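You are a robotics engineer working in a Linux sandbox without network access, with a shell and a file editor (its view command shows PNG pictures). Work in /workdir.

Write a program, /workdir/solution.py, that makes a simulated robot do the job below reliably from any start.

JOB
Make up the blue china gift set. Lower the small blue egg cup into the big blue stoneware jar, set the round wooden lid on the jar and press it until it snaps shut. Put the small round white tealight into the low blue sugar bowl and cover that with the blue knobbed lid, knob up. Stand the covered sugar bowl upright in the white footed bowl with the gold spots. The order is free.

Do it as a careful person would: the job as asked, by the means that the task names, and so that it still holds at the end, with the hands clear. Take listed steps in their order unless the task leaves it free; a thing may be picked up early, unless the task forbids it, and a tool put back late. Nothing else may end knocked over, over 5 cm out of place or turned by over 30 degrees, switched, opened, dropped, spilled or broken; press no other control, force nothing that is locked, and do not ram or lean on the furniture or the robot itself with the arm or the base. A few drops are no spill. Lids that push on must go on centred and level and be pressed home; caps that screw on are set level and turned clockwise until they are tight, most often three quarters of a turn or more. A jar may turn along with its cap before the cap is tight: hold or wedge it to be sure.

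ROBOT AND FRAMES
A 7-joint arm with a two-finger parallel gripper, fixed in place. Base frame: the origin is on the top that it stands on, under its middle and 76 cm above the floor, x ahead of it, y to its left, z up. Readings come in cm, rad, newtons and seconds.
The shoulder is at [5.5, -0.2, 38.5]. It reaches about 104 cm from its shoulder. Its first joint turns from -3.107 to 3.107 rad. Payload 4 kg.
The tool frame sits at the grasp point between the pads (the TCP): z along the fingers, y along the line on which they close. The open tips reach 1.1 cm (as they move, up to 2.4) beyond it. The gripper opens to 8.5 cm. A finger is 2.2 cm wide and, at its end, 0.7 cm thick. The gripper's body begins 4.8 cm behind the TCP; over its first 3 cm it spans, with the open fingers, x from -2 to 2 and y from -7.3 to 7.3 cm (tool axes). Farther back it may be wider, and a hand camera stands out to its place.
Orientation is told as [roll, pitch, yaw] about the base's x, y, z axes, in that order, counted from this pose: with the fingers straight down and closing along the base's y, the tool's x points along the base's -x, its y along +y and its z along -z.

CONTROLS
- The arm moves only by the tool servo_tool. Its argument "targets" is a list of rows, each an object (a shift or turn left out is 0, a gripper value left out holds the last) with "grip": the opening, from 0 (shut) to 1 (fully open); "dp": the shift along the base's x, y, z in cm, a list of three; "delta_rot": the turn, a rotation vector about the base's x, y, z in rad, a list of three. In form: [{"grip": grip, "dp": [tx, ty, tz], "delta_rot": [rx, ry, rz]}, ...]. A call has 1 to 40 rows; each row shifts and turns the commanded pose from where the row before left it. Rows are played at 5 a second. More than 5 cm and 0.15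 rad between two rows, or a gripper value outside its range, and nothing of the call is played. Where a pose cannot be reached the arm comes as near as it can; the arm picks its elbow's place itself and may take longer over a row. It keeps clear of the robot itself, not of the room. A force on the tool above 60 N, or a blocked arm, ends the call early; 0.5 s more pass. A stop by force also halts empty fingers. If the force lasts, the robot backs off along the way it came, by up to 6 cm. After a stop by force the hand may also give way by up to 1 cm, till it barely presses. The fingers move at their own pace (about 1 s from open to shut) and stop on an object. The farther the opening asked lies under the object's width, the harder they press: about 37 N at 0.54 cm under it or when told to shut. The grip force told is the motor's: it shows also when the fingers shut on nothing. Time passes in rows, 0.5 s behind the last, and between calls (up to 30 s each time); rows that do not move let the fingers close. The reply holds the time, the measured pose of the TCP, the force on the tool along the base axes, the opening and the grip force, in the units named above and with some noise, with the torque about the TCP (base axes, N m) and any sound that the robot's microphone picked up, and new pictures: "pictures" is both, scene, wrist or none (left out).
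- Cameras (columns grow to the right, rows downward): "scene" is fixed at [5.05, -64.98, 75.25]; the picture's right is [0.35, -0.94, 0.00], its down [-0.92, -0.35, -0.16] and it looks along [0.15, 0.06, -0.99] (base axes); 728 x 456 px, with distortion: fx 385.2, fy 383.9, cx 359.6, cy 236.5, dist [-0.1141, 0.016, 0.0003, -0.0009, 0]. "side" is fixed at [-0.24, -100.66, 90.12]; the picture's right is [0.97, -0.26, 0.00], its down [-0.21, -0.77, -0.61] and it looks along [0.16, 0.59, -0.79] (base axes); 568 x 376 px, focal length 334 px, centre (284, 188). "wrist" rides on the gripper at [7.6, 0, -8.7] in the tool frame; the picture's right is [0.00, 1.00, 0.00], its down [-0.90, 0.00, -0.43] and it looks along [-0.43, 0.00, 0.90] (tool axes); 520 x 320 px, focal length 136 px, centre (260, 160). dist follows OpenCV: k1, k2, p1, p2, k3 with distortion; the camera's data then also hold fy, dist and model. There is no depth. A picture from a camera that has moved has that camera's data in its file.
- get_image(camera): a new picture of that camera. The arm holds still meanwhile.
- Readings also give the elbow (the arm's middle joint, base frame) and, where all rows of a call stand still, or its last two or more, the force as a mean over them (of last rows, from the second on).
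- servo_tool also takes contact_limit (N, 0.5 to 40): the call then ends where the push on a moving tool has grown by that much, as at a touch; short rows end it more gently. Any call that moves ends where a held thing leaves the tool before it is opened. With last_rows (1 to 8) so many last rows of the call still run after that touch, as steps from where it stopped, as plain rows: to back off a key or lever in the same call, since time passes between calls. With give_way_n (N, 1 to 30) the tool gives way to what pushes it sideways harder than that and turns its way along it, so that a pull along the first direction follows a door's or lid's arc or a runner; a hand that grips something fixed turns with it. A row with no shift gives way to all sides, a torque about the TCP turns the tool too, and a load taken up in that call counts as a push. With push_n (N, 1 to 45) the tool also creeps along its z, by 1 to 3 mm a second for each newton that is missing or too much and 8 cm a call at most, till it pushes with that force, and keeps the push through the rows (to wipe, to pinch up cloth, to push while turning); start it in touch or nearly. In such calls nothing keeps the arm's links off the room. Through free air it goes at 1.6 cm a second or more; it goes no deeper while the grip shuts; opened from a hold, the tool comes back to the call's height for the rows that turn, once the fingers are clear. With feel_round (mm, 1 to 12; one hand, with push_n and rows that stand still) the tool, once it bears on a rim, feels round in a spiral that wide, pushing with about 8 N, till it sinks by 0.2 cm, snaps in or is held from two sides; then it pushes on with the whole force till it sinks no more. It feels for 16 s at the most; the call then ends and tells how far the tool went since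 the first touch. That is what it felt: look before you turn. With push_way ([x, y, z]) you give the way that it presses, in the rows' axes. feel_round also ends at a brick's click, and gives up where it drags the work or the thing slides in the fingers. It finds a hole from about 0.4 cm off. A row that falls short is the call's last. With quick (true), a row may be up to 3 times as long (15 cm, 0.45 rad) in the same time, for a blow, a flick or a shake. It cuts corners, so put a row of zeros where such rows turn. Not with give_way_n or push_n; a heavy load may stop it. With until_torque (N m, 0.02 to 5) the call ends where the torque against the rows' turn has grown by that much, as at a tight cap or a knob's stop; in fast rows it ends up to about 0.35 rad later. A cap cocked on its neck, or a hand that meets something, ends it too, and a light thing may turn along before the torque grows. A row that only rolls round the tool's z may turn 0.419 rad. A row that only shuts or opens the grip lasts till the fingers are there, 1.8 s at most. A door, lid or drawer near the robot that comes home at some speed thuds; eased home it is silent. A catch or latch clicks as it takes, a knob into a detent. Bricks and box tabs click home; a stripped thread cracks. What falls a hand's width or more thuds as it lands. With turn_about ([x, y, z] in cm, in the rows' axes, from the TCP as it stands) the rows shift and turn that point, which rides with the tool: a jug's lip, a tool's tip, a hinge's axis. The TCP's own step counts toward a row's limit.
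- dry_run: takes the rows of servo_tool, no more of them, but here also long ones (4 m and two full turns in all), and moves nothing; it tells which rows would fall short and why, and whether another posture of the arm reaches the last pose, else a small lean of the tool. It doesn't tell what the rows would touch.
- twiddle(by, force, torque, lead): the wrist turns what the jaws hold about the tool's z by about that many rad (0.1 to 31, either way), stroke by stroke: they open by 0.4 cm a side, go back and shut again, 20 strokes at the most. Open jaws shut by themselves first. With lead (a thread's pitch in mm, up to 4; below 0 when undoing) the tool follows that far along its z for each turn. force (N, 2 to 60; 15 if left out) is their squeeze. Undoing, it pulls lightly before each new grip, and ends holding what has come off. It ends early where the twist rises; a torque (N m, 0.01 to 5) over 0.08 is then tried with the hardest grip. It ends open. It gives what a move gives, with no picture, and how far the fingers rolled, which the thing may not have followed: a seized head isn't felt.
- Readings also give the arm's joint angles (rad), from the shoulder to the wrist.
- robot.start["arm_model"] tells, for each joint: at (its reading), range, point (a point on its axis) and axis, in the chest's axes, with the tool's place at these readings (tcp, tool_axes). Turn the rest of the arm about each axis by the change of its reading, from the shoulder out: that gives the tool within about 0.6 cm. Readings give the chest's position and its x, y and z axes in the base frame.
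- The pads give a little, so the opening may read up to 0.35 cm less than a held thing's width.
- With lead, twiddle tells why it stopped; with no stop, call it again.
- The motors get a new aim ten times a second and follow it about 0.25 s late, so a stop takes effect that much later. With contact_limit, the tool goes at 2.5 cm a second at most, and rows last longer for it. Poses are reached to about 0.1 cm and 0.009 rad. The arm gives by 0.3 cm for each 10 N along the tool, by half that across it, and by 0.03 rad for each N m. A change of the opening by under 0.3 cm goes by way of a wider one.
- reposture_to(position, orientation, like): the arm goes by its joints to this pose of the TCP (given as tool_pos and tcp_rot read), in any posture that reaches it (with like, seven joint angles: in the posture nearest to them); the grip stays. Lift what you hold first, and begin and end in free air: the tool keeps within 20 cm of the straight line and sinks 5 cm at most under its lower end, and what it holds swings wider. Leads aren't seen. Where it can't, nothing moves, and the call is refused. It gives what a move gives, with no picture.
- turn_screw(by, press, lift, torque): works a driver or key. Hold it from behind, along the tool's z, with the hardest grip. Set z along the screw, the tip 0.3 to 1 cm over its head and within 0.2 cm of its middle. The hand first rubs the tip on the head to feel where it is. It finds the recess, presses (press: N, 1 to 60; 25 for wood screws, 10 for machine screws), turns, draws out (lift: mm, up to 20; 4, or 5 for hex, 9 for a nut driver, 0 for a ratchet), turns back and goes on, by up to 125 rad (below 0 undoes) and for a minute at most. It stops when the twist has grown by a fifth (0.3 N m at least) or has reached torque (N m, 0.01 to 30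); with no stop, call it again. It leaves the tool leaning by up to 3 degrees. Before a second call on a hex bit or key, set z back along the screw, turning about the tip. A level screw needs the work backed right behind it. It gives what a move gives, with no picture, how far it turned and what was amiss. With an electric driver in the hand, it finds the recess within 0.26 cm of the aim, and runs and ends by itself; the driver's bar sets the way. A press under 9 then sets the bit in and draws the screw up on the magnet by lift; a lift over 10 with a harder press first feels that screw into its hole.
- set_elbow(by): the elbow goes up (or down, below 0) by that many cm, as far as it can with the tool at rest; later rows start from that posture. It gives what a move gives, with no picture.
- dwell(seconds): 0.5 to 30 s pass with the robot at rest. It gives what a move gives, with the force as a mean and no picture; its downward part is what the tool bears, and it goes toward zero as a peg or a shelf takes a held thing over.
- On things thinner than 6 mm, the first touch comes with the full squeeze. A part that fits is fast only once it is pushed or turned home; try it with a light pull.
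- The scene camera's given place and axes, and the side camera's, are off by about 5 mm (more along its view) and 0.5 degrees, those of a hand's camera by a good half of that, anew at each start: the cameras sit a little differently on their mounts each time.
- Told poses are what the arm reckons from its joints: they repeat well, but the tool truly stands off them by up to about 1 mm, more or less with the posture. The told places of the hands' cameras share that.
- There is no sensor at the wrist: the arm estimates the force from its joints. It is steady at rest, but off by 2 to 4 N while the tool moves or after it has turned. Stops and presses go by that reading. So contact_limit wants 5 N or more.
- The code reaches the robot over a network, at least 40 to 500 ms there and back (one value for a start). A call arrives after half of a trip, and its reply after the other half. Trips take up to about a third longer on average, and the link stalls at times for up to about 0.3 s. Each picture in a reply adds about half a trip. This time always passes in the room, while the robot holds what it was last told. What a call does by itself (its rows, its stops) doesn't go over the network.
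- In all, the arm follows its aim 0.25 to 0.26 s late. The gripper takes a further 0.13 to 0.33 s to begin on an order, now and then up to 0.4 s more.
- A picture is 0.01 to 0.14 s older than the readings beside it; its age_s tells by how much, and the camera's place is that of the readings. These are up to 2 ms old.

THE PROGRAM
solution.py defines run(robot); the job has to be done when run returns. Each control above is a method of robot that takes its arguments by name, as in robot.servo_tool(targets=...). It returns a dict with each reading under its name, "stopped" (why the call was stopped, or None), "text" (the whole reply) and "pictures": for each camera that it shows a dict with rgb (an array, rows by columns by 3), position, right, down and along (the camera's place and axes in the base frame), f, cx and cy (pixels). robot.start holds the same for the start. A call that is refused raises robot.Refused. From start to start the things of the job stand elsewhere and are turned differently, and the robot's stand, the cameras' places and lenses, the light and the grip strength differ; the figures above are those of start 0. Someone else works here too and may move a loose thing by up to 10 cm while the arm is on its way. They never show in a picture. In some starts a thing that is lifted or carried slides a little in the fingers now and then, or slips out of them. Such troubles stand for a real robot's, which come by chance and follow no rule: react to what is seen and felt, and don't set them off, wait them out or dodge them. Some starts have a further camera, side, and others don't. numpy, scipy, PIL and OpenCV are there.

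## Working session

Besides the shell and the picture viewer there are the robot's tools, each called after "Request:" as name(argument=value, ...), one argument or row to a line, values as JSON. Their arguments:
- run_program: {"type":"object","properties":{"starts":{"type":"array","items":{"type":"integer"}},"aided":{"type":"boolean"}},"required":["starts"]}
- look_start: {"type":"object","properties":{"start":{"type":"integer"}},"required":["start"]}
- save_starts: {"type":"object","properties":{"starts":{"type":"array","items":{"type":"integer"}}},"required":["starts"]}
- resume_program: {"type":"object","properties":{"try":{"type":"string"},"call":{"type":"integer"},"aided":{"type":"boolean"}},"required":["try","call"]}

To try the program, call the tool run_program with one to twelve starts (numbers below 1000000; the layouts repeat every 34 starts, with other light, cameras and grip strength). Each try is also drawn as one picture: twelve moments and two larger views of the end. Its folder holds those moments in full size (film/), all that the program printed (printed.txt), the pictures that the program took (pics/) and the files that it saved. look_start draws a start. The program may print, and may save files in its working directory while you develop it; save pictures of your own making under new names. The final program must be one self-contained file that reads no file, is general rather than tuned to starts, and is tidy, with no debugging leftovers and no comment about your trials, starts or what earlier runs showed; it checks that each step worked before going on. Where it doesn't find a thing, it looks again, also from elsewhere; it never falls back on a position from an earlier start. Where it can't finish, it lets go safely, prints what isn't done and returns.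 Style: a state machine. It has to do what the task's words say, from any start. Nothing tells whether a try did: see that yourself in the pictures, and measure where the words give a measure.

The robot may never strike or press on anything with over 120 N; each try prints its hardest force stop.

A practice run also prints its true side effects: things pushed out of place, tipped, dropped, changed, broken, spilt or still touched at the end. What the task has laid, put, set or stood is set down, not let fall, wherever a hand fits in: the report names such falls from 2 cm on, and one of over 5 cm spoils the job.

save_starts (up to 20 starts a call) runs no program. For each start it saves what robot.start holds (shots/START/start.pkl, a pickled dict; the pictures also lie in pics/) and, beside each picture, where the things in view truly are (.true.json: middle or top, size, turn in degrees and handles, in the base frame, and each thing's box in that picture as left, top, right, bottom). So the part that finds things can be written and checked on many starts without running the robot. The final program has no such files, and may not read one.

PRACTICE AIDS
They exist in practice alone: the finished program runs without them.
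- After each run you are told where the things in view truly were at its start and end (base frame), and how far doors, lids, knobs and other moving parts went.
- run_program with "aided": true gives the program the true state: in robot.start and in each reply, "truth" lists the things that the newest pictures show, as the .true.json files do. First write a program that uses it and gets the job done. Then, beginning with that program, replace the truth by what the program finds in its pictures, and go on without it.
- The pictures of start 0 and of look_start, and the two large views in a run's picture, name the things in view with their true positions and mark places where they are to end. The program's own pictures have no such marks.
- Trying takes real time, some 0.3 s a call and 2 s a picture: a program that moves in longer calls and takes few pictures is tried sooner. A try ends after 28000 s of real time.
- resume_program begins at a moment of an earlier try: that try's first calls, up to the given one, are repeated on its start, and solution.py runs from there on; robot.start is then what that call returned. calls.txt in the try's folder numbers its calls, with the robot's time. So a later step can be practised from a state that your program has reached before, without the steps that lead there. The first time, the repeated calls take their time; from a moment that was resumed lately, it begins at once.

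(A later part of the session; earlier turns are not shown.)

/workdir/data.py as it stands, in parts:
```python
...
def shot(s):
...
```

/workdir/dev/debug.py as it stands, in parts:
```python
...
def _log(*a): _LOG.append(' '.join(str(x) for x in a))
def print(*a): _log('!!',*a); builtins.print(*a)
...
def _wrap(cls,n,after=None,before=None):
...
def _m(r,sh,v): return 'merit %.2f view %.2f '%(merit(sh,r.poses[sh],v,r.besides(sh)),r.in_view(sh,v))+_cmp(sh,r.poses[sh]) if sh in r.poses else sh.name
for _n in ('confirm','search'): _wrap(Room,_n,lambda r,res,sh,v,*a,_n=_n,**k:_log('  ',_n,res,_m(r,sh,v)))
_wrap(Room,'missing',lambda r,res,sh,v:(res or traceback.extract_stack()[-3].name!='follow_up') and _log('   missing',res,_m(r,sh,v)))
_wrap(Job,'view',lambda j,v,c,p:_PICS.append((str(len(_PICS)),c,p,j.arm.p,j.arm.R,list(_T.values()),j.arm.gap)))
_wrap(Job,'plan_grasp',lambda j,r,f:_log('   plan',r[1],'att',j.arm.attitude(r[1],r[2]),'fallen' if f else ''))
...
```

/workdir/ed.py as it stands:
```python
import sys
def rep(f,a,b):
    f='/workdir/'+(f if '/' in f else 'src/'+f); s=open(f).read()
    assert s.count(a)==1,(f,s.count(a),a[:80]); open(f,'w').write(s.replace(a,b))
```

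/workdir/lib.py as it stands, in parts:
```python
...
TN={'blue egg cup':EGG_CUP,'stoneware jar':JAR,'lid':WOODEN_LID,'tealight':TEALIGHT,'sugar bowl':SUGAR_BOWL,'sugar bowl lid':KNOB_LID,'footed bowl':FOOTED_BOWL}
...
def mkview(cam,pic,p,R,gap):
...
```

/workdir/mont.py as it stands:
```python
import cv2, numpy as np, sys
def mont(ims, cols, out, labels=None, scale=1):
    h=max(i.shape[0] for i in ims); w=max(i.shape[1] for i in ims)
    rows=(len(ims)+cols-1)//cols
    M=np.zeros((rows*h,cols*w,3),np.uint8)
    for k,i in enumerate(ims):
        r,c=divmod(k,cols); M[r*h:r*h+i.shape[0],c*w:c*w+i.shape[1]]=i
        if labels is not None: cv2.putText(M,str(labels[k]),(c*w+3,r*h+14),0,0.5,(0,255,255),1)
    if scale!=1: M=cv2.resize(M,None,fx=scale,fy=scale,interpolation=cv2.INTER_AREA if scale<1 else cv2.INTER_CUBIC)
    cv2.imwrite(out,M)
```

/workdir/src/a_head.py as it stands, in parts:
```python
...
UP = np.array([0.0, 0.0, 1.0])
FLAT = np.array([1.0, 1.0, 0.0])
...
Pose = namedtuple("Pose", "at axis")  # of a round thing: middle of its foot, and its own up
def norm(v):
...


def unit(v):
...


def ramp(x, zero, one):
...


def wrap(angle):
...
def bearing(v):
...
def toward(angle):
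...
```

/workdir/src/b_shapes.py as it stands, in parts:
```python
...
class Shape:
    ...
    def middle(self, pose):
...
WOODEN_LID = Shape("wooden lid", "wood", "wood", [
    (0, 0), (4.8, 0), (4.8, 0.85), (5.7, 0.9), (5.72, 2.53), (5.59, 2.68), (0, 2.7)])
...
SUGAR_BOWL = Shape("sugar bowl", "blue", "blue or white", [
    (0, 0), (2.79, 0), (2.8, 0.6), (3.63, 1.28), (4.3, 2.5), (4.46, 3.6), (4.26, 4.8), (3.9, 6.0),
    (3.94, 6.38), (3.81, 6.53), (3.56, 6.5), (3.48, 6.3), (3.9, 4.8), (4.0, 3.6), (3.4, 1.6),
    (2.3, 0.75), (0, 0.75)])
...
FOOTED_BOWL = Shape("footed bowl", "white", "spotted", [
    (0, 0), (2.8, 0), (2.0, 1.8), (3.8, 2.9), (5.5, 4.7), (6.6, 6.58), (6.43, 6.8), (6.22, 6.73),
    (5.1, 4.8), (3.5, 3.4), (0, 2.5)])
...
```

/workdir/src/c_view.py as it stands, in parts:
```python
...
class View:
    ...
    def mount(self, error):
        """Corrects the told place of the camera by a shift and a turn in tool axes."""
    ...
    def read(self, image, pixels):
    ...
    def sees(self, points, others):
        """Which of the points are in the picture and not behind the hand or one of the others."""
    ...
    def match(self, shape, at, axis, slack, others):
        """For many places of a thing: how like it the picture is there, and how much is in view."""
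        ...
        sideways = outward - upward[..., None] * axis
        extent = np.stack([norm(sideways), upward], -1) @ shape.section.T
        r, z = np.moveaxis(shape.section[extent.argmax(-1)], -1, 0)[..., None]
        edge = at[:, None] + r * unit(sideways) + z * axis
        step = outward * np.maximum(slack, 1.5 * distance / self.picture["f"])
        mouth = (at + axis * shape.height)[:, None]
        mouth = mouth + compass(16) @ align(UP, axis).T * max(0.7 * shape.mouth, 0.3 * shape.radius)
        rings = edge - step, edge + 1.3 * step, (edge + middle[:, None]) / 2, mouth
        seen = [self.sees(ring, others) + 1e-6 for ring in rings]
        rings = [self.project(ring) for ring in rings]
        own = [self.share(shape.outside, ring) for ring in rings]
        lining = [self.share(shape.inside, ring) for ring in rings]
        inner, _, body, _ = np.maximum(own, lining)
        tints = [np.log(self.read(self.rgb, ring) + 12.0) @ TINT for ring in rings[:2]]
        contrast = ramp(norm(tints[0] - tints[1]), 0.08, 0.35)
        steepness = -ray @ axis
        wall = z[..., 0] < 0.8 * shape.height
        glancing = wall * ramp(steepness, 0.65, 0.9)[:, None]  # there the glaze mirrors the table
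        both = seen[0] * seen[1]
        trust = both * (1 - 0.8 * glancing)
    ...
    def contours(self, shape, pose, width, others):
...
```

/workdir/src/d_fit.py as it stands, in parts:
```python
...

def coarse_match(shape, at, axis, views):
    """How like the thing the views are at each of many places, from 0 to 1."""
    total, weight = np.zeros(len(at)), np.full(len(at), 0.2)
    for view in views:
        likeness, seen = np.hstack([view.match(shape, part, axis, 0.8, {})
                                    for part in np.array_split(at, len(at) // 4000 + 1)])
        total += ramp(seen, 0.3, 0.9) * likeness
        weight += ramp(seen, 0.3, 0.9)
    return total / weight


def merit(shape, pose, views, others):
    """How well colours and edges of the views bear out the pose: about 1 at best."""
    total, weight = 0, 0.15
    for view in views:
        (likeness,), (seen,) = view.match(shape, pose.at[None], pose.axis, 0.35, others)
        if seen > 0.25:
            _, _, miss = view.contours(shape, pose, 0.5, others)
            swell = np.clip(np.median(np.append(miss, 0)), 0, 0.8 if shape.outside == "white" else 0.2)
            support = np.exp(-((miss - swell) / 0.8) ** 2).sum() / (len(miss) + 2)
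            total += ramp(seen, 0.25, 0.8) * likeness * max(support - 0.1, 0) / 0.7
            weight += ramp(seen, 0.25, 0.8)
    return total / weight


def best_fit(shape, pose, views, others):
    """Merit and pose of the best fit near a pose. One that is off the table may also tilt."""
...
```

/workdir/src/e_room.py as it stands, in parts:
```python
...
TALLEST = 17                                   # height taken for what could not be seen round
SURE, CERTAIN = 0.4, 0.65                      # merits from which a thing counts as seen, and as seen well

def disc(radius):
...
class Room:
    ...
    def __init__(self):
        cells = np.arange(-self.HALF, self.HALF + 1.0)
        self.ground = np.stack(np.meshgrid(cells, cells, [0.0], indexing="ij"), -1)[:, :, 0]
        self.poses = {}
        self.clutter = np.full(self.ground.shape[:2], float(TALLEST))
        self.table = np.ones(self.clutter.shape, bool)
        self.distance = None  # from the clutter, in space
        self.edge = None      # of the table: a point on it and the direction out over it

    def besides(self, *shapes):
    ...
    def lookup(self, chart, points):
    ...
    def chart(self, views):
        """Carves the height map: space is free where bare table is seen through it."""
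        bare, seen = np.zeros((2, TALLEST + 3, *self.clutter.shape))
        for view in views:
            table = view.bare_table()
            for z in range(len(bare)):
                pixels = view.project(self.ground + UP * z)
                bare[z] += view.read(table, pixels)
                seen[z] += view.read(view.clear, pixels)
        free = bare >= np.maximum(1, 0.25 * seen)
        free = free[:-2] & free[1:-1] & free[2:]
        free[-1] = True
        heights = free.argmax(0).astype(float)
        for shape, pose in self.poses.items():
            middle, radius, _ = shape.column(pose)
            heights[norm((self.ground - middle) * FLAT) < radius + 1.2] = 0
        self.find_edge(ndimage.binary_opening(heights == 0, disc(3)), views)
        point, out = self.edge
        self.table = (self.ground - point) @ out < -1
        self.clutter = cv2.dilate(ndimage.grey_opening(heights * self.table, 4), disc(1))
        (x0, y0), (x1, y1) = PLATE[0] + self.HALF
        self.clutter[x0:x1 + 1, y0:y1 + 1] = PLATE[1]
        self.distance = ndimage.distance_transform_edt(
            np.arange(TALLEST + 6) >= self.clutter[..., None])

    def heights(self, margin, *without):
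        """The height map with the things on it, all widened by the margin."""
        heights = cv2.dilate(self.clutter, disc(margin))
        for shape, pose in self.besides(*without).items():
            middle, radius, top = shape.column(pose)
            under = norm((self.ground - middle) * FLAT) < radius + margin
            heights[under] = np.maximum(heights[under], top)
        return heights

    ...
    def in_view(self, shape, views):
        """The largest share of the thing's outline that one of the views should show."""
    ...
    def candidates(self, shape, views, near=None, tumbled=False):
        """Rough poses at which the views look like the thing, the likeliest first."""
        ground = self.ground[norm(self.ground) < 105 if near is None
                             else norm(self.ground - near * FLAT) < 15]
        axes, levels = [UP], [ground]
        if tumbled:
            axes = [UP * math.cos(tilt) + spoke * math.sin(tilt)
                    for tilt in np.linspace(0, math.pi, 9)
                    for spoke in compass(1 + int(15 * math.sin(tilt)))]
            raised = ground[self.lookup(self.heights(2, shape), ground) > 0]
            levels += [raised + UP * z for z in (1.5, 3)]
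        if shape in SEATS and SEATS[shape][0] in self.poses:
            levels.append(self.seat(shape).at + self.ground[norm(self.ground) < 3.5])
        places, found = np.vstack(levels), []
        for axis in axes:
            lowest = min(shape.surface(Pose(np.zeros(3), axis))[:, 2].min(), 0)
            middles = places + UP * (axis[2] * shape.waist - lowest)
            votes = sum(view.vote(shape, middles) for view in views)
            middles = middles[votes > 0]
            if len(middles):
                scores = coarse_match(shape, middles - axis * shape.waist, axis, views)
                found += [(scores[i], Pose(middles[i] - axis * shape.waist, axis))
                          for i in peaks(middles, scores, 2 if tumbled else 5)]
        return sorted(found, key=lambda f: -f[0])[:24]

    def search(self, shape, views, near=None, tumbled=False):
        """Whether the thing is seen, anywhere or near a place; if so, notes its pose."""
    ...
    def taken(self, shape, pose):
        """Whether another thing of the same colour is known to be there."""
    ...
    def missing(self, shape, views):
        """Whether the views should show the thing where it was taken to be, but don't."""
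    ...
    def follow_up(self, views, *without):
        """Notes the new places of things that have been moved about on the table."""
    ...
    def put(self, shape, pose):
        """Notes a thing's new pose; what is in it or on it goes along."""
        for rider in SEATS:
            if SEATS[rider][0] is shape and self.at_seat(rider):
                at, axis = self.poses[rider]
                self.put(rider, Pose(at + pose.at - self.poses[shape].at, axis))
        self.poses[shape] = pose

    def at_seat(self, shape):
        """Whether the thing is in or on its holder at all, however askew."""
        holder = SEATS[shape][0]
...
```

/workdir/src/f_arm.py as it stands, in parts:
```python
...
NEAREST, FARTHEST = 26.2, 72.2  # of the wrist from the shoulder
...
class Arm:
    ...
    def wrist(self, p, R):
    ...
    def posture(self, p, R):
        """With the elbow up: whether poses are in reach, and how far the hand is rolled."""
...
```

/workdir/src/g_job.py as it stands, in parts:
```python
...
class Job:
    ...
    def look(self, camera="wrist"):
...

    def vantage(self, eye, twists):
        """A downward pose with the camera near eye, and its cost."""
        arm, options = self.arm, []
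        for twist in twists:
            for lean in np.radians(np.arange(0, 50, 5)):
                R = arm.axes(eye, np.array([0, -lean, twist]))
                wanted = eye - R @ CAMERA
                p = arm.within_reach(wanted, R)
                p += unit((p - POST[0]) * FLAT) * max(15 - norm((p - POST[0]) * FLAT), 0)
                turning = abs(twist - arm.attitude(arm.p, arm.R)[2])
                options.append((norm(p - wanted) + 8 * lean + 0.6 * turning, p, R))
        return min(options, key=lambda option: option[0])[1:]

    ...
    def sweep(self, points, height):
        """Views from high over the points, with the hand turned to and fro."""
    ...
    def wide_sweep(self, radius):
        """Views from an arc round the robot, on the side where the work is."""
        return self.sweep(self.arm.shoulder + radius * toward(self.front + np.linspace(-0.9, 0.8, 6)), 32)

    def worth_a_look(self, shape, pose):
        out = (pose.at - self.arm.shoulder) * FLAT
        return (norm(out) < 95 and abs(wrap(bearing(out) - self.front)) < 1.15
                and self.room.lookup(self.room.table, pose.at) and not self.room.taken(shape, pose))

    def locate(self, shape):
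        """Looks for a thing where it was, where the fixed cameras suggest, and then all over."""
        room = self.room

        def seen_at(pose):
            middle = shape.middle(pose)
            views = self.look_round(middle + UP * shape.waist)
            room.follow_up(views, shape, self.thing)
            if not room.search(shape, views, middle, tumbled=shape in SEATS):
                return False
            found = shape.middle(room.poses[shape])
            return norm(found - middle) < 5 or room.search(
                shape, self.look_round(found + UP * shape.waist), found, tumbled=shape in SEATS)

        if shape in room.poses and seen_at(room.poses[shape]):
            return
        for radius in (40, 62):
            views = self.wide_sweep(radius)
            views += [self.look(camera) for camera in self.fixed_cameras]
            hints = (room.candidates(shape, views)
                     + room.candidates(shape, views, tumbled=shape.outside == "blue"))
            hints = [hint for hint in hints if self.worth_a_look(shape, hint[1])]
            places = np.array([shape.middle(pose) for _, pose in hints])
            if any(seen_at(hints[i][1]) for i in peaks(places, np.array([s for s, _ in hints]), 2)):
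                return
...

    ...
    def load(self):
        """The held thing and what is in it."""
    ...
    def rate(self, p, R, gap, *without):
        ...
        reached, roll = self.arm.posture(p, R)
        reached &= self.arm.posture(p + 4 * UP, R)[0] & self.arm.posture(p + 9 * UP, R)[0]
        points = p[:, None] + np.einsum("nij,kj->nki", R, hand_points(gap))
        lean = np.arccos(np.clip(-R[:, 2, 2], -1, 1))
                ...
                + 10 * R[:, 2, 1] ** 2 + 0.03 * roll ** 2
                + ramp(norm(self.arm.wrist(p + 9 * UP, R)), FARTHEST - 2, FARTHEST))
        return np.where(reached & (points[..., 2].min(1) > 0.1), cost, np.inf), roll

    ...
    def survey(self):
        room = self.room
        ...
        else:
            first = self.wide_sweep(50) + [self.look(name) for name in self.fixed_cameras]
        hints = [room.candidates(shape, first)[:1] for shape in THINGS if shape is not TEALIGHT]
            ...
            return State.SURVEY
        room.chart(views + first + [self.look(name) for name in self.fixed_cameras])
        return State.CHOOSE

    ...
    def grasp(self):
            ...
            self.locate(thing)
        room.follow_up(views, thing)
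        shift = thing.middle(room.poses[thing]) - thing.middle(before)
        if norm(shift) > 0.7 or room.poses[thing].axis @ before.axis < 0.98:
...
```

```bash
cd /workdir && cat data.py; grep -v -e '^     #' -e '^   pic' runs/014_start0/log.txt | cut -c1-170 | head -150
```

```text
import pickle, json, glob, numpy as np
N=['blue egg cup','stoneware jar','lid','tealight','sugar bowl','sugar bowl lid','footed bowl']
def shot(s):
    d=pickle.load(open(f'shots/{s}/start.pkl','rb')); T={}
    for c in d['pictures']:
        for th in json.load(open(f'shots/{s}/pics/000_{c}.true.json'))['things']:
            if th['name'] in N: T[th['name']]=np.array([*th['centre'][:2],0])
    f=T['footed bowl']; a=round((np.arctan2(f[1],f[0]))/(np.pi/4))*np.pi/4
    Z=np.array([[np.cos(a),-np.sin(a),0],[np.sin(a),np.cos(a),0],[0,0,1]])
    T.setdefault('lid',Z@[35,20,0])
    return d,T,Z
== SURVEY None cpu 0
   search True merit 0.61 view 1.00 jar [  4.19 -49.95   6.12] tilt 0.0 | err [-0.01  0.05  0.02] true tilt 0
   search True merit 0.87 view 1.00 footed bowl [  2.2  -76.17   3.4 ] tilt 0.0 | err [-0.1   0.03  0.  ] true tilt 0
   search True merit 0.87 view 1.00 sugar bowl [ 23.57 -68.39   3.27] tilt 0.0 | err [-0.03  0.01 -0.03] true tilt 0
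   search True merit 0.75 view 1.00 wooden lid [ 20.03 -34.97   1.35] tilt 0.0 | err [ 0.03  0.03 -0.05] true tilt 0
   search True merit 0.84 view 1.00 knobbed lid [ 21.59 -50.59   1.8 ] tilt 0.0 | err [-0.01  0.01  0.  ] true tilt 0
   search True merit 0.73 view 1.00 egg cup [ 25.59 -16.02   3.1 ] tilt 0.0 | err [0.09 0.08 0.  ] true tilt 0
   search True merit 1.07 view 1.00 tealight [  7.61 -61.55   0.85] tilt 0.0 | err [-0.09 -0.05 -0.05] true tilt 0
== CHOOSE None cpu 19
== GRASP tealight cpu 19
   plan [  7.61 -61.55   2.69] att [0.   0.   0.85] 
   confirm True merit 1.04 view 1.00 tealight [  7.65 -61.46   0.85] tilt 0.0 | err [-0.05  0.04 -0.05] true tilt 0
   missing True merit 0.05 view 1.00 wooden lid [ 20.03 -34.97   1.35] tilt 0.0 | err [ 0.03  0.03 -0.05] true tilt 0
   search False merit 0.05 view 1.00 wooden lid [ 20.03 -34.97   1.35] tilt 0.0 | err [ 0.03  0.03 -0.05] true tilt 0
== CARRY tealight cpu 19
   confirm True merit 0.49 view 1.00 sugar bowl [ 23.58 -68.38   3.27] tilt 0.0 | err [-0.02  0.02 -0.03] true tilt 0
   missing False merit 0.58 view 0.56 sugar bowl [ 23.58 -68.38   3.27] tilt 0.0 | err [-0.02  0.02 -0.03] true tilt 0
== SET_DOWN tealight cpu 20
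== CHECK tealight cpu 20
   confirm True merit 0.75 view 1.00 sugar bowl [ 23.65 -68.3    3.27] tilt 0.0 | err [-0.05  0.   -0.03] true tilt 0
   confirm True merit 0.56 view 1.00 tealight [ 23.7  -68.32   1.77] tilt 2.4 | err [-0.   -0.02  0.07] true tilt 0
   misfit [0.09 0.17 2.43]
== CHOOSE tealight cpu 20
== GRASP sugar bowl cpu 20
   plan [ 20.23 -66.8    7.33] att [-0.08 -0.13 -0.56] 
   confirm True merit 0.72 view 0.88 sugar bowl [ 23.58 -68.3    3.27] tilt 0.0 | err [-0.12  0.   -0.03] true tilt 0
   confirm True merit 0.64 view 0.56 sugar bowl [ 23.6  -68.21   5.41] tilt 4.5 | err [-0.1  -0.01  0.11] true tilt 5
== CARRY sugar bowl cpu 21
!! carry: the place is out of reach
== RECOVER sugar bowl cpu 21
 = locate sugar bowl
   search True merit 0.86 view 1.00 sugar bowl [ 21.07 -68.04   3.27] tilt 0.0 | err [-0.03  0.06 -0.03] true tilt 0
== CHOOSE sugar bowl cpu 22
== GRASP sugar bowl cpu 22
   plan [ 17.65 -66.54   7.33] att [-0.08 -0.14 -0.52] 
   confirm True merit 0.81 view 0.88 sugar bowl [ 21.05 -68.06   3.27] tilt 0.0 | err [-0.05  0.04 -0.03] true tilt 0
   confirm True merit 0.65 view 0.56 sugar bowl [ 21.02 -68.01   5.25] tilt 4.0 | err [-0.08 -0.01  0.05] true tilt 4
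== CARRY sugar bowl cpu 22
   confirm True merit 0.83 view 0.75 footed bowl [  2.15 -76.21   3.4 ] tilt 0.0 | err [-0.15 -0.01  0.  ] true tilt 0
   confirm True merit 0.65 view 0.56 sugar bowl [  2.18 -76.09  12.15] tilt 0.7 | err [-0.22  0.01  0.15] true tilt 1
   missing False merit 0.69 view 0.56 footed bowl [  2.15 -76.21   3.4 ] tilt 0.0 | err [-0.15 -0.01  0.  ] true tilt 0
== SET_DOWN sugar bowl cpu 23
== CHECK sugar bowl cpu 23
   missing True merit 0.03 view 1.00 footed bowl [  2.15 -76.21   3.4 ] tilt 0.0 | err [-0.15 -0.01  0.  ] true tilt 0
   search False merit 0.03 view 1.00 footed bowl [  2.15 -76.21   3.4 ] tilt 0.0 | err [-0.15 -0.01  0.  ] true tilt 0
   confirm False merit 0.03 view 1.00 footed bowl [  2.15 -76.21   3.4 ] tilt 0.0 | err [-0.15 -0.01  0.  ] true tilt 0
   search False merit 0.03 view 1.00 footed bowl [  2.15 -76.21   3.4 ] tilt 0.0 | err [-0.15 -0.01  0.  ] true tilt 0
 = locate footed bowl
   search False merit 0.03 view 1.00 footed bowl [  2.15 -76.21   3.4 ] tilt 0.0 | err [-0.15 -0.01  0.  ] true tilt 0
   missing True merit 0.00 view 1.00 jar [  4.19 -49.95   6.12] tilt 0.0 | err [-7.61 -2.45  0.02] true tilt 0
   search True merit 0.79 view 1.00 jar [ 11.7  -47.45   6.12] tilt 0.0 | err [-0.1   0.05  0.02] true tilt 0
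   search False merit 0.00 view 0.00 footed bowl [  2.15 -76.21   3.4 ] tilt 0.0 | err [-0.15 -0.01  0.  ] true tilt 0
   search False merit 0.00 view 0.00 footed bowl [  2.15 -76.21   3.4 ] tilt 0.0 | err [-0.15 -0.01  0.  ] true tilt 0
   search False merit 0.00 view 0.00 footed bowl [  2.15 -76.21   3.4 ] tilt 0.0 | err [-0.15 -0.01  0.  ] true tilt 0
   search False merit 0.07 view 0.63 footed bowl [  2.15 -76.21   3.4 ] tilt 0.0 | err [-0.15 -0.01  0.  ] true tilt 0
!! check: the footed bowl is not to be seen
== RECOVER sugar bowl cpu 32
 = locate sugar bowl
   search True merit 0.62 view 1.00 sugar bowl [  2.23 -76.18   6.3 ] tilt 1.8 | err [-0.07  0.02  0.  ] true tilt 0
== CHOOSE sugar bowl cpu 46
== FIND sugar bowl cpu 46
 = locate footed bowl
   search False footed bowl
   search False footed bowl
   search False footed bowl
   search False footed bowl
!! find: the footed bowl is not to be seen
== RECOVER sugar bowl cpu 53
 = locate sugar bowl
   search True merit 0.51 view 0.81 sugar bowl [  2.38 -76.03   7.29] tilt 157.0 | err [0.08 0.17 0.99] true tilt 0
== CHOOSE sugar bowl cpu 67
== GRASP tealight cpu 67
!! grasp: the tealight is out of reach
== RECOVER tealight cpu 67
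 = locate tealight
   search False merit 0.01 view 1.00 tealight [  3.31 -75.13  12.06] tilt 2.4 | err [0.71 1.17 7.36] true tilt 0
   search False merit 0.00 view 1.00 tealight [  3.31 -75.13  12.06] tilt 2.4 | err [0.71 1.17 7.36] true tilt 0
   search False merit 0.00 view 0.00 tealight [  3.31 -75.13  12.06] tilt 2.4 | err [0.71 1.17 7.36] true tilt 0
   search False merit 0.00 view 0.19 tealight [  3.31 -75.13  12.06] tilt 2.4 | err [0.71 1.17 7.36] true tilt 0
!! recover: the tealight is not to be seen
== RECOVER tealight cpu 94
== CHOOSE tealight cpu 94
== FIND tealight cpu 94
 = locate sugar bowl
   search False merit 0.46 view 1.00 sugar bowl [  2.38 -76.03   7.29] tilt 157.0 | err [0.08 0.17 0.99] true tilt 0
   search False merit 0.45 view 1.00 sugar bowl [  2.38 -76.03   7.29] tilt 157.0 | err [0.08 0.17 0.99] true tilt 0
   search False merit 0.33 view 1.00 sugar bowl [  2.38 -76.03   7.29] tilt 157.0 | err [0.08 0.17 0.99] true tilt 0
   search False merit 0.42 view 1.00 sugar bowl [  2.38 -76.03   7.29] tilt 157.0 | err [0.08 0.17 0.99] true tilt 0
   search False merit 0.32 view 1.00 sugar bowl [  2.38 -76.03   7.29] tilt 157.0 | err [0.08 0.17 0.99] true tilt 0
!! find: the sugar bowl is not to be seen
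== RECOVER tealight cpu 590
== CHOOSE tealight cpu 590
== GRASP egg cup cpu 590
   plan [ 27.61 -15.28   6.99] att [0.   0.   2.54] 
   confirm True merit 0.62 view 0.94 egg cup [ 25.62 -16.04   3.1 ] tilt 0.0 | err [0.12 0.06 0.  ] true tilt 0
== CARRY egg cup cpu 591
   confirm True merit 0.69 view 1.00 jar [ 11.74 -47.44   6.12] tilt 0.0 | err [-0.06  0.06  0.02] true tilt 0
   missing False merit 0.48 view 0.69 jar [ 11.74 -47.44   6.12] tilt 0.0 | err [-0.06  0.06  0.02] true tilt 0
== SET_DOWN egg cup cpu 591
== CHECK egg cup cpu 591
   confirm True merit 0.58 view 1.00 jar [ 11.77 -47.44   6.12] tilt 0.0 | err [-0.03  0.06  0.02] true tilt 0
   confirm True merit 0.44 view 1.00 egg cup [ 13.63 -47.85   2.88] tilt 3.3 | err [ 0.13 -0.15 -0.62] true tilt 0
   misfit [ 2.08 -0.62  3.32]
== CHOOSE egg cup cpu 591
== SLIDE wooden lid cpu 591
   confirm True merit 1.03 view 1.00 wooden lid [ 20.04 -35.     1.35] tilt 0.0 | err [ 0.04 -0.   -0.05] true tilt 0
   pinch Pinch(spot=array([ 27.69, -35.01,   0.  ]), ahead=array([-0.94, -0.34,  0.  ]), hand=1.0, joints=array([-0.27,  1.56,  0.31,  1.05,  0.48,  1.62, -1.04]))
   missing False merit 0.53 view 0.75 wooden lid [ 20.04 -35.     1.35] tilt 0.0 | err [ 0.04 -0.   -0.05] true tilt 0
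== SLIDE wooden lid cpu 592
   missing True merit 0.06 view 0.81 wooden lid [ 27.69 -35.01   1.35] tilt 0.0 | err [ 0.39 -0.01 -0.05] true tilt 0
   search True merit 0.99 view 0.75 wooden lid [ 27.31 -34.99   1.35] tilt 0.0 | err [ 0.01  0.01 -0.05] true tilt 0
   confirm True merit 0.99 view 0.75 wooden lid [ 27.31 -34.99   1.35] tilt 0.0 | err [ 0.01  0.01 -0.05] true tilt 0
   pinch Pinch(spot=array([ 27.78, -34.99,   0.  ]), ahead=array([-0.94, -0.34,  0.  ]), hand=1.0, joints=array([-0.27,  1.56,  0.31,  1.04,  0.48,  1.62, -1.03]))
   missing False merit 0.46 view 0.75 wooden lid [ 27.31 -34.99   1.35] tilt 0.0 | err [ 0.01  0.01 -0.05] true tilt 0
== SLIDE wooden lid cpu 592
   confirm True merit 1.00 view 0.81 wooden lid [ 27.91 -35.01   1.35] tilt 0.0 | err [ 0.01 -0.01 -0.05] true tilt 0
   pinch Pinch(spot=array([ 27.78, -35.01,   0.  ]), ahead=array([-0.94, -0.34,  0.  ]), hand=1.0, joints=array([-0.27,  1.56,  0.31,  1.04,  0.48,  1.62, -1.03]))
== PINCH wooden lid cpu 592
   missing False merit 0.57 view 0.75 wooden lid [ 27.91 -35.01   1.35] tilt 0.0 | err [ 0.01 -0.01 -0.05] true tilt 0
== LAY wooden lid cpu 592
   missing False merit 0.49 view 0.69 jar [ 11.77 -47.44   6.12] tilt 0.0 | err [-0.03  0.06  0.02] true tilt 0
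   missing False merit 0.45 view 0.63 jar [ 11.77 -47.44   6.12] tilt 0.0 | err [-0.03  0.06  0.02] true tilt 0
== CENTRE wooden lid cpu 593
   confirm True merit 0.81 view 1.00 wooden lid [ 13.59 -46.73  13.55] tilt 0.6 | err [-0.01 -0.03 -0.05] true tilt 0
== CENTRE wooden lid cpu 593
   confirm True merit 0.87 view 1.00 wooden lid [ 11.74 -47.42  13.16] tilt 6.2 | err [-0.06  0.08 -0.04] true tilt 6
== PRESS wooden lid cpu 593
== CHECK wooden lid cpu 593
   confirm True merit 0.85 view 1.00 wooden lid [ 11.77 -47.42  12.61] tilt 0.4 | err [-0.03  0.08  0.01] true tilt 0
   misfit [ 0.02 -0.09  0.41]
== CHOOSE wooden lid cpu 594
== FINISH wooden lid cpu 594
!! Not done: the tealight is not in the sugar bowl; the sugar bowl does not stand upright in the footed bowl; the knobbed lid does not sit on the sugar bowl.
mount [-0.17  0.26 -0.01 -0.   -0.   -0.  ]
```

```bash
cd /workdir && python - <<'EOF'
import pickle
L=pickle.load(open('runs/014_start0/log.pkl','rb'))
print(L[28][5][0]); print(L[20][5])
from data import *
for s in range(34):
    st,T,Z=shot(s); pic=st['pictures']['scene']
    e=np.array(pic['position']); a=np.array(pic['along']); q=e-a*e[2]/a[2]
    print(s,(q@Z).round(0),end='; ')
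EOF
```

```text
{'name': 'blue egg cup', 'centre': [25.5, -16.1, 3.1], 'size': [5.0, 5.0, 6.2], 'yaw': -85.0, 'tilt': 0, 'foot_top_z': [0.0, 6.2]}
[{'name': 'blue egg cup', 'centre': [25.5, -16.1, 3.1], 'size': [5.0, 5.0, 6.2], 'yaw': -85.0, 'tilt': 0, 'foot_top_z': [0.0, 6.2]}, {'name': 'stoneware jar', 'centre': [11.8, -47.5, 6.1], 'size': [11.1, 11.1, 12.2], 'yaw': -60.0, 'tilt': 0, 'foot_top_z': [0.0, 12.2]}, {'name': 'tealight', 'centre': [24.1, -68.3, 3.7], 'size': [3.8, 3.8, 1.7], 'yaw': -91.0, 'tilt': 5, 'foot_top_z': [2.7, 4.8]}, {'name': 'sugar bowl', 'centre': [23.7, -68.2, 5.3], 'size': [8.9, 8.9, 6.5], 'yaw': -65.0, 'tilt': 5, 'foot_top_z': [1.5, 9.1]}, {'name': 'sugar bowl lid', 'centre': [21.6, -50.6, 1.8], 'size': [7.8, 7.8, 3.6], 'yaw': 166.0, 'tilt': 0, 'foot_top_z': [0.0, 3.6], 'handles': [[21.6, -50.6, 3.2]]}, {'name': 'footed bowl', 'centre': [2.3, -76.2, 3.4], 'size': [13.2, 13.2, 6.9], 'yaw': 90.0, 'tilt': 0, 'foot_top_z': [0.0, 6.9]}, {'name': 'lid', 'centre': [20.0, -35.0, 1.4], 'size': [11.5, 11.5, 2.7], 'yaw': 90.0, 'tilt': 0, 'foot_top_z': [0.0, 2.7]}]
0 [61. 16.  0.]; 1 [13. -2.  0.]; 2 [41. 31.  0.]; 3 [127.  52.   0.]; 4 [66. 28.  0.]; 5 [ 48. -16.   0.]; 6 [73.  7.  0.]; 7 [89. 33.  0.]; 8 [ 62. -10.   0.]; 9 [36. -1.  0.]; 10 [ 42. -18.   0.]; 11 [40.  3.  0.]; 12 [55. -5.  0.]; 13 [65.  3.  0.]; 14 [28.  4.  0.]; 15 [76. 35.  0.]; 16 [ 42. -16.   0.]; 17 [ 47. -22.   0.]; 18 [94. 37.  0.]; 19 [51.  2.  0.]; 20 [ 98. -19.   0.]; 21 [46. 23.  0.]; 22 [31. -5.  0.]; 23 [41. 19.  0.]; 24 [57. -1.  0.]; 25 [ 40. -29.   0.]; 26 [73.  4.  0.]; 27 [ 59. -21.   0.]; 28 [54. 31.  0.]; 29 [68. 21.  0.]; 30 [62. 41.  0.]; 31 [ 28. -21.   0.]; 32 [40. -1.  0.]; 33 [46. -7.  0.]; 
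```

```bash
cd /workdir && cat > lib2.py <<'EOF'
from lib import *
def load2(d,wrist=True):
    out=[]; m=pickle.load(open(d+'/mount.pkl','rb'))
    for tag,cam,pic,p,R,tr,gap in pickle.load(open(d+'/log.pkl','rb')):
        if wrist and cam!='wrist': continue
        v=mkview(cam,pic,p,R,gap); v.tag,v.cam=tag,cam; v.T={}; v.tilt={}
        if cam=='wrist': v.mount(m)
        for t in tr or []:
            sh=TN[t['name']]; h=t['size'][2]; z=t['centre'][2]-h/2
            v.T[sh]=Pose(np.array([*t['centre'][:2],z if z>.12 else 0]),UP); v.tilt[sh]=t['tilt']
        out.append(v)
    return out
def bytag(V): return {int(v.tag):v for v in V}
EOF
cat > t7.py <<'EOF'
from lib2 import *
import sys,inspect
V=bytag(load2('runs/014_start0'))
src=open('src/c_view.py').read()
def trace(fr,ev,arg):
    if fr.f_code.co_name=='match':
        def t2(fr,ev,arg):
            if ev=='return':
                L=fr.f_locals
                for k in('inner','contrast','trust','body','wall'): print('   ',k,np.round(L[k][0]*9).astype(int))
                print('    own0',np.round(L['own'][0][0]*9).astype(int));print('    own1',np.round(L['own'][1][0]*9).astype(int)); print('    lin3',np.round(L['lining'][3][0]*9).astype(int))
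                for i in range(4): print('    seen',np.round(L['seen'][i][0]).astype(int))
            return t2
        return t2
for i,sh in ((28,FOOTED_BOWL),(13,WOODEN_LID),(14,SUGAR_BOWL)):
    v=V[i]; o={k:p for k,p in v.T.items() if k is not sh}
    sys.settrace(trace); print(v.match(sh,v.T[sh].at[None],UP,.35,o)); sys.settrace(None)
    print(merit(sh,v.T[sh],[v],o),best_fit(sh,v.T[sh],[v],o))
EOF
python t7.py
```

```text
    inner [9 9 9 9 9 9 9 9 9 9 9 9 9 9 9 9]
    contrast [9 9 9 9 9 9 9 9 9 9 9 9 9 9 9 9]
    trust [9 9 9 9 9 9 9 9 9 9 9 9 9 9 9 9]
    body [0 0 0 0 0 0 0 0 0 0 0 0 0 0 0 0]
    wall [0 0 0 0 0 0 0 0 0 0 0 0 0 0 0 0]
    own0 [9 9 9 9 9 9 9 9 9 9 9 9 9 9 9 9]
    own1 [0 0 8 0 0 0 0 0 0 0 0 0 0 0 0 0]
    lin3 [1 1 3 1 0 0 0 0 0 0 0 0 0 0 0 1]
    seen [1 1 1 1 1 1 1 1 1 1 1 1 1 1 1 1]
    seen [1 1 1 1 1 1 1 1 1 1 1 1 1 1 1 1]
    seen [1 1 1 1 1 1 1 1 1 1 1 1 1 1 1 1]
    seen [0 0 0 0 0 0 0 0 0 0 0 0 0 0 0 0]
(array([0.02290807]), array([1.000002]))
0.010251179180962942 (np.float64(0.020703665537944796), Pose(at=array([  2.17770764, -76.20913428,   0.        ]), axis=array([0., 0., 1.])))
    inner [0 0 1 0 1 1 0 0 0 1 9 9 9 9 9 9]
    contrast [9 5 9 5 0 0 0 0 0 9 9 9 9 9 9 6]
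    trust [9 9 9 0 0 0 0 0 0 0 9 9 9 9 9 9]
    body [9 9 9 9 0 0 4 5 0 9 9 9 9 9 9 9]
    wall [9 9 9 9 9 9 9 0 0 0 0 0 0 0 0 9]
    own0 [0 0 1 0 1 1 0 0 0 1 9 9 9 9 9 9]
    own1 [8 1 0 0 0 0 2 0 0 4 0 3 6 4 8 7]
    lin3 [9 9 9 9 9 9 9 9 9 9 9 9 9 9 9 9]
    seen [1 1 1 0 0 0 0 0 0 0 1 1 1 1 1 1]
    seen [1 1 1 0 0 0 0 0 0 0 1 1 1 1 1 1]
    seen [1 1 1 0 0 0 0 0 0 0 1 1 1 1 1 1]
    seen [1 1 1 1 1 1 0 0 0 0 0 1 1 1 1 1]
(array([0.2691207]), array([0.56250113]))
0.21667177474292346 (np.float64(0.2147067417156978), Pose(at=array([ 20.05324136, -34.93550434,   0.        ]), axis=array([0., 0., 1.])))
    inner [9 9 8 9 9 9 9 9 9 9 9 9 9 9 9 9]
    contrast [9 9 9 9 9 9 9 9 9 9 9 9 9 9 9 9]
    trust [9 2 2 2 2 2 2 9 9 9 9 9 9 9 9 9]
    body [9 9 9 9 9 9 9 9 9 9 9 9 9 9 9 9]
    wall [0 9 9 9 9 9 9 0 0 0 0 0 0 0 0 0]
    own0 [9 9 6 7 9 9 9 9 9 9 9 9 9 9 9 9]
    own1 [0 0 0 0 0 0 0 0 0 0 0 0 0 0 0 0]
    lin3 [9 9 9 9 9 9 9 9 9 9 9 9 9 9 9 9]
    seen [1 1 1 1 1 1 1 1 1 1 1 1 1 1 1 1]
    seen [1 1 1 1 1 1 1 1 1 1 1 1 1 1 1 1]
    seen [1 1 1 1 1 1 1 1 1 1 1 1 1 1 1 1]
    seen [1 1 1 1 1 1 1 1 1 1 1 1 1 1 1 1]
(array([0.99781568]), array([1.000002]))
0.4574544391284329 (np.float64(0.4875991768560171), Pose(at=array([ 23.58082573, -68.37689218,   0.        ]), axis=array([0., 0., 1.])))
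```

```bash
cd /workdir && python - <<'EOF'
from ed import rep
rep('c_view.py','''        seen = [self.sees(ring, others) + 1e-6 for ring in rings]
''','''        seen = [self.sees(ring, others) + 1e-6 for ring in rings]
        smaller = {other: pose for other, pose in others.items() if other.radius < shape.radius}
        seen[2] *= self.sees(rings[2] + shape.bound * unit(rings[2] - self.eye), smaller)
''')
rep('d_fit.py','''            _, _, miss = view.contours(shape, pose, 0.5, others)
''','''            _, normals, miss = view.contours(shape, pose, 0.5, others)
''')
rep('d_fit.py','''            support = np.exp(-((miss - swell) / 0.8) ** 2).sum() / (len(miss) + 2)
''','''            support = np.exp(-(miss - swell) ** 2 / (0.4 + 0.01 * norm(normals) ** 2)).sum() / (len(miss) + 2)
''')
rep('d_fit.py','''def coarse_match(shape, at, axis, views):''','''def coarse_match(shape, at, axis, views, others):''')
rep('d_fit.py','''0.8, {})''','''0.8, others)''')
rep('e_room.py','''        ground = self.ground[norm(self.ground) < 105 if near is None
                             else norm(self.ground - near * FLAT) < 15]
''','''        ground = self.ground[self.work if near is None else norm(self.ground - near * FLAT) < 15]
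''')
rep('e_room.py','''coarse_match(shape, middles - axis * shape.waist, axis, views)''','''coarse_match(shape, middles - axis * shape.waist, axis, views, {})''')
rep('e_room.py','''        self.distance = None  #''','''        self.work = norm(self.ground) < 105  # where the things may be
        self.unsure = set()   # things that the latest look round did not show
        self.distance = None  #''')
rep('e_room.py','''        self.distance = ndimage.distance_transform_edt(
            np.arange(TALLEST + 6) >= self.clutter[..., None])
''','''        self.distance = ndimage.distance_transform_edt(
            np.arange(TALLEST + 6) >= self.clutter[..., None])
        along = np.cross(UP, out)
        spread = [pose.at @ along for pose in self.poses.values()]
        self.work &= (self.table & (self.ground @ along > min(spread) - 12)
                      & (self.ground @ along < max(spread) + 12)
                      & (cv2.erode(self.clutter, disc(6)) < 2))
''')
rep('e_room.py','''            under = norm((self.ground - middle) * FLAT) < radius + margin
''','''            under = norm((self.ground - middle) * FLAT) < radius + margin + MOVED * (shape in self.unsure)
''')
rep('e_room.py','''SURE, CERTAIN =''','''MOVED = 10                                     # how far someone may move a thing
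SURE, CERTAIN =''')
rep('e_room.py','''        for shape, pose in self.besides(*without).items():
            if pose.at[2] == 0 and self.in_view(shape, views) > 0.7 and self.missing(shape, views):
                self.search(shape, views, pose.at)
''','''        close = [view for view in views if view.tool is not None]
        for shape, pose in self.besides(*without).items():
            about = pose.at + self.ground[norm(self.ground) < 1.5]
            if pose.at[2] != 0 or any(coarse_match(shape, about, UP, [view], self.besides(shape)).max() > 0.35
                                      for view in views):
                self.unsure.discard(shape)
            elif not self.search(shape, close, pose.at):
                self.unsure.add(shape)
''')
rep('e_room.py','''        self.poses[shape] = pose

''','''        self.poses[shape] = pose
        self.unsure.discard(shape)

''')
rep('g_job.py','''        reached &= self.arm.posture(p + 4 * UP, R)[0] & self.arm.posture(p + 9 * UP, R)[0]
''','''        reached &= self.arm.posture(p + 3 * UP, R)[0] & self.arm.posture(p + 6 * UP, R)[0]
''')
rep('g_job.py','''+ ramp(norm(self.arm.wrist(p + 9 * UP, R)), FARTHEST - 2, FARTHEST))''','''+ 4 * ramp(norm(self.arm.wrist(p + 9 * UP, R)), FARTHEST - 2, FARTHEST + 1))''')
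rep('g_job.py','''        return self.sweep(self.arm.shoulder + radius * toward(self.front + np.linspace(-0.9, 0.8, 6)), 32)

    def worth_a_look(self, shape, pose):
        out = (pose.at - self.arm.shoulder) * FLAT
        return (norm(out) < 95 and abs(wrap(bearing(out) - self.front)) < 1.15
                and self.room.lookup(self.room.table, pose.at) and not self.room.taken(shape, pose))
''','''        shoulder, room = self.arm.shoulder, self.room
        spread = 0.6 if room.edge is None else 1.8
        arc = shoulder + radius * toward(self.front + np.linspace(-spread, spread, 100))
        arc = arc[room.lookup(room.work, arc)]
        return self.sweep(arc[len(arc) // 12::len(arc) // 6 + 1], 32)
''')
rep('g_job.py','''if self.worth_a_look(shape, hint[1])]''','''if not room.taken(shape, hint[1])]''')
rep('g_job.py','''    def vantage(self, eye, twists):
        """A downward pose with the camera near eye, and its cost."""''','''    def look_from_afar(self):
        return [self.look(camera) for camera in self.fixed_cameras]

    def vantage(self, eye, twists):
        """A downward pose with the camera near eye."""''')
rep('g_job.py','''            views = self.wide_sweep(radius)
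            views += [self.look(camera) for camera in self.fixed_cameras]
''','''            views = self.wide_sweep(radius) + self.look_from_afar()
''')
rep('g_job.py','''self.wide_sweep(50) + [self.look(name) for name in self.fixed_cameras]''','''self.wide_sweep(50) + self.look_from_afar()''')
rep('g_job.py','''views + first + [self.look(name) for name in self.fixed_cameras]''','''views + first + self.look_from_afar()''')
rep('g_job.py','''        room.follow_up(views, thing)
        shift =''','''        room.follow_up(views + self.look_from_afar(), thing)
        shift =''')
rep('dev/debug.py','''_wrap(Job,'view',''','''_wrap(Room,'follow_up',lambda r,res,v,*a:_log('   follow_up unsure',[s.name for s in r.unsure],'stale',[s.name for s in r.besides(*a) if s in _T and norm((s.middle(r.poses[s])-_T[s]['centre'])[:2])>1.5]))
_wrap(Job,'view',''')
rep('dev/debug.py','''_n=_n,**k:_log(''','''_n=_n,**k:(res or traceback.extract_stack()[-3].name!='follow_up') and _log(''')
EOF
./mk.sh debug; cat > lg.sh <<'EOF'
#!/bin/sh
# lg.sh rundir : the log without calls
grep -v -e '^     #' -e '^   pic' -e '^== CHOOSE' $1/log.txt | cut -c1-150
EOF
chmod +x lg.sh
```

```text
(no output)
```

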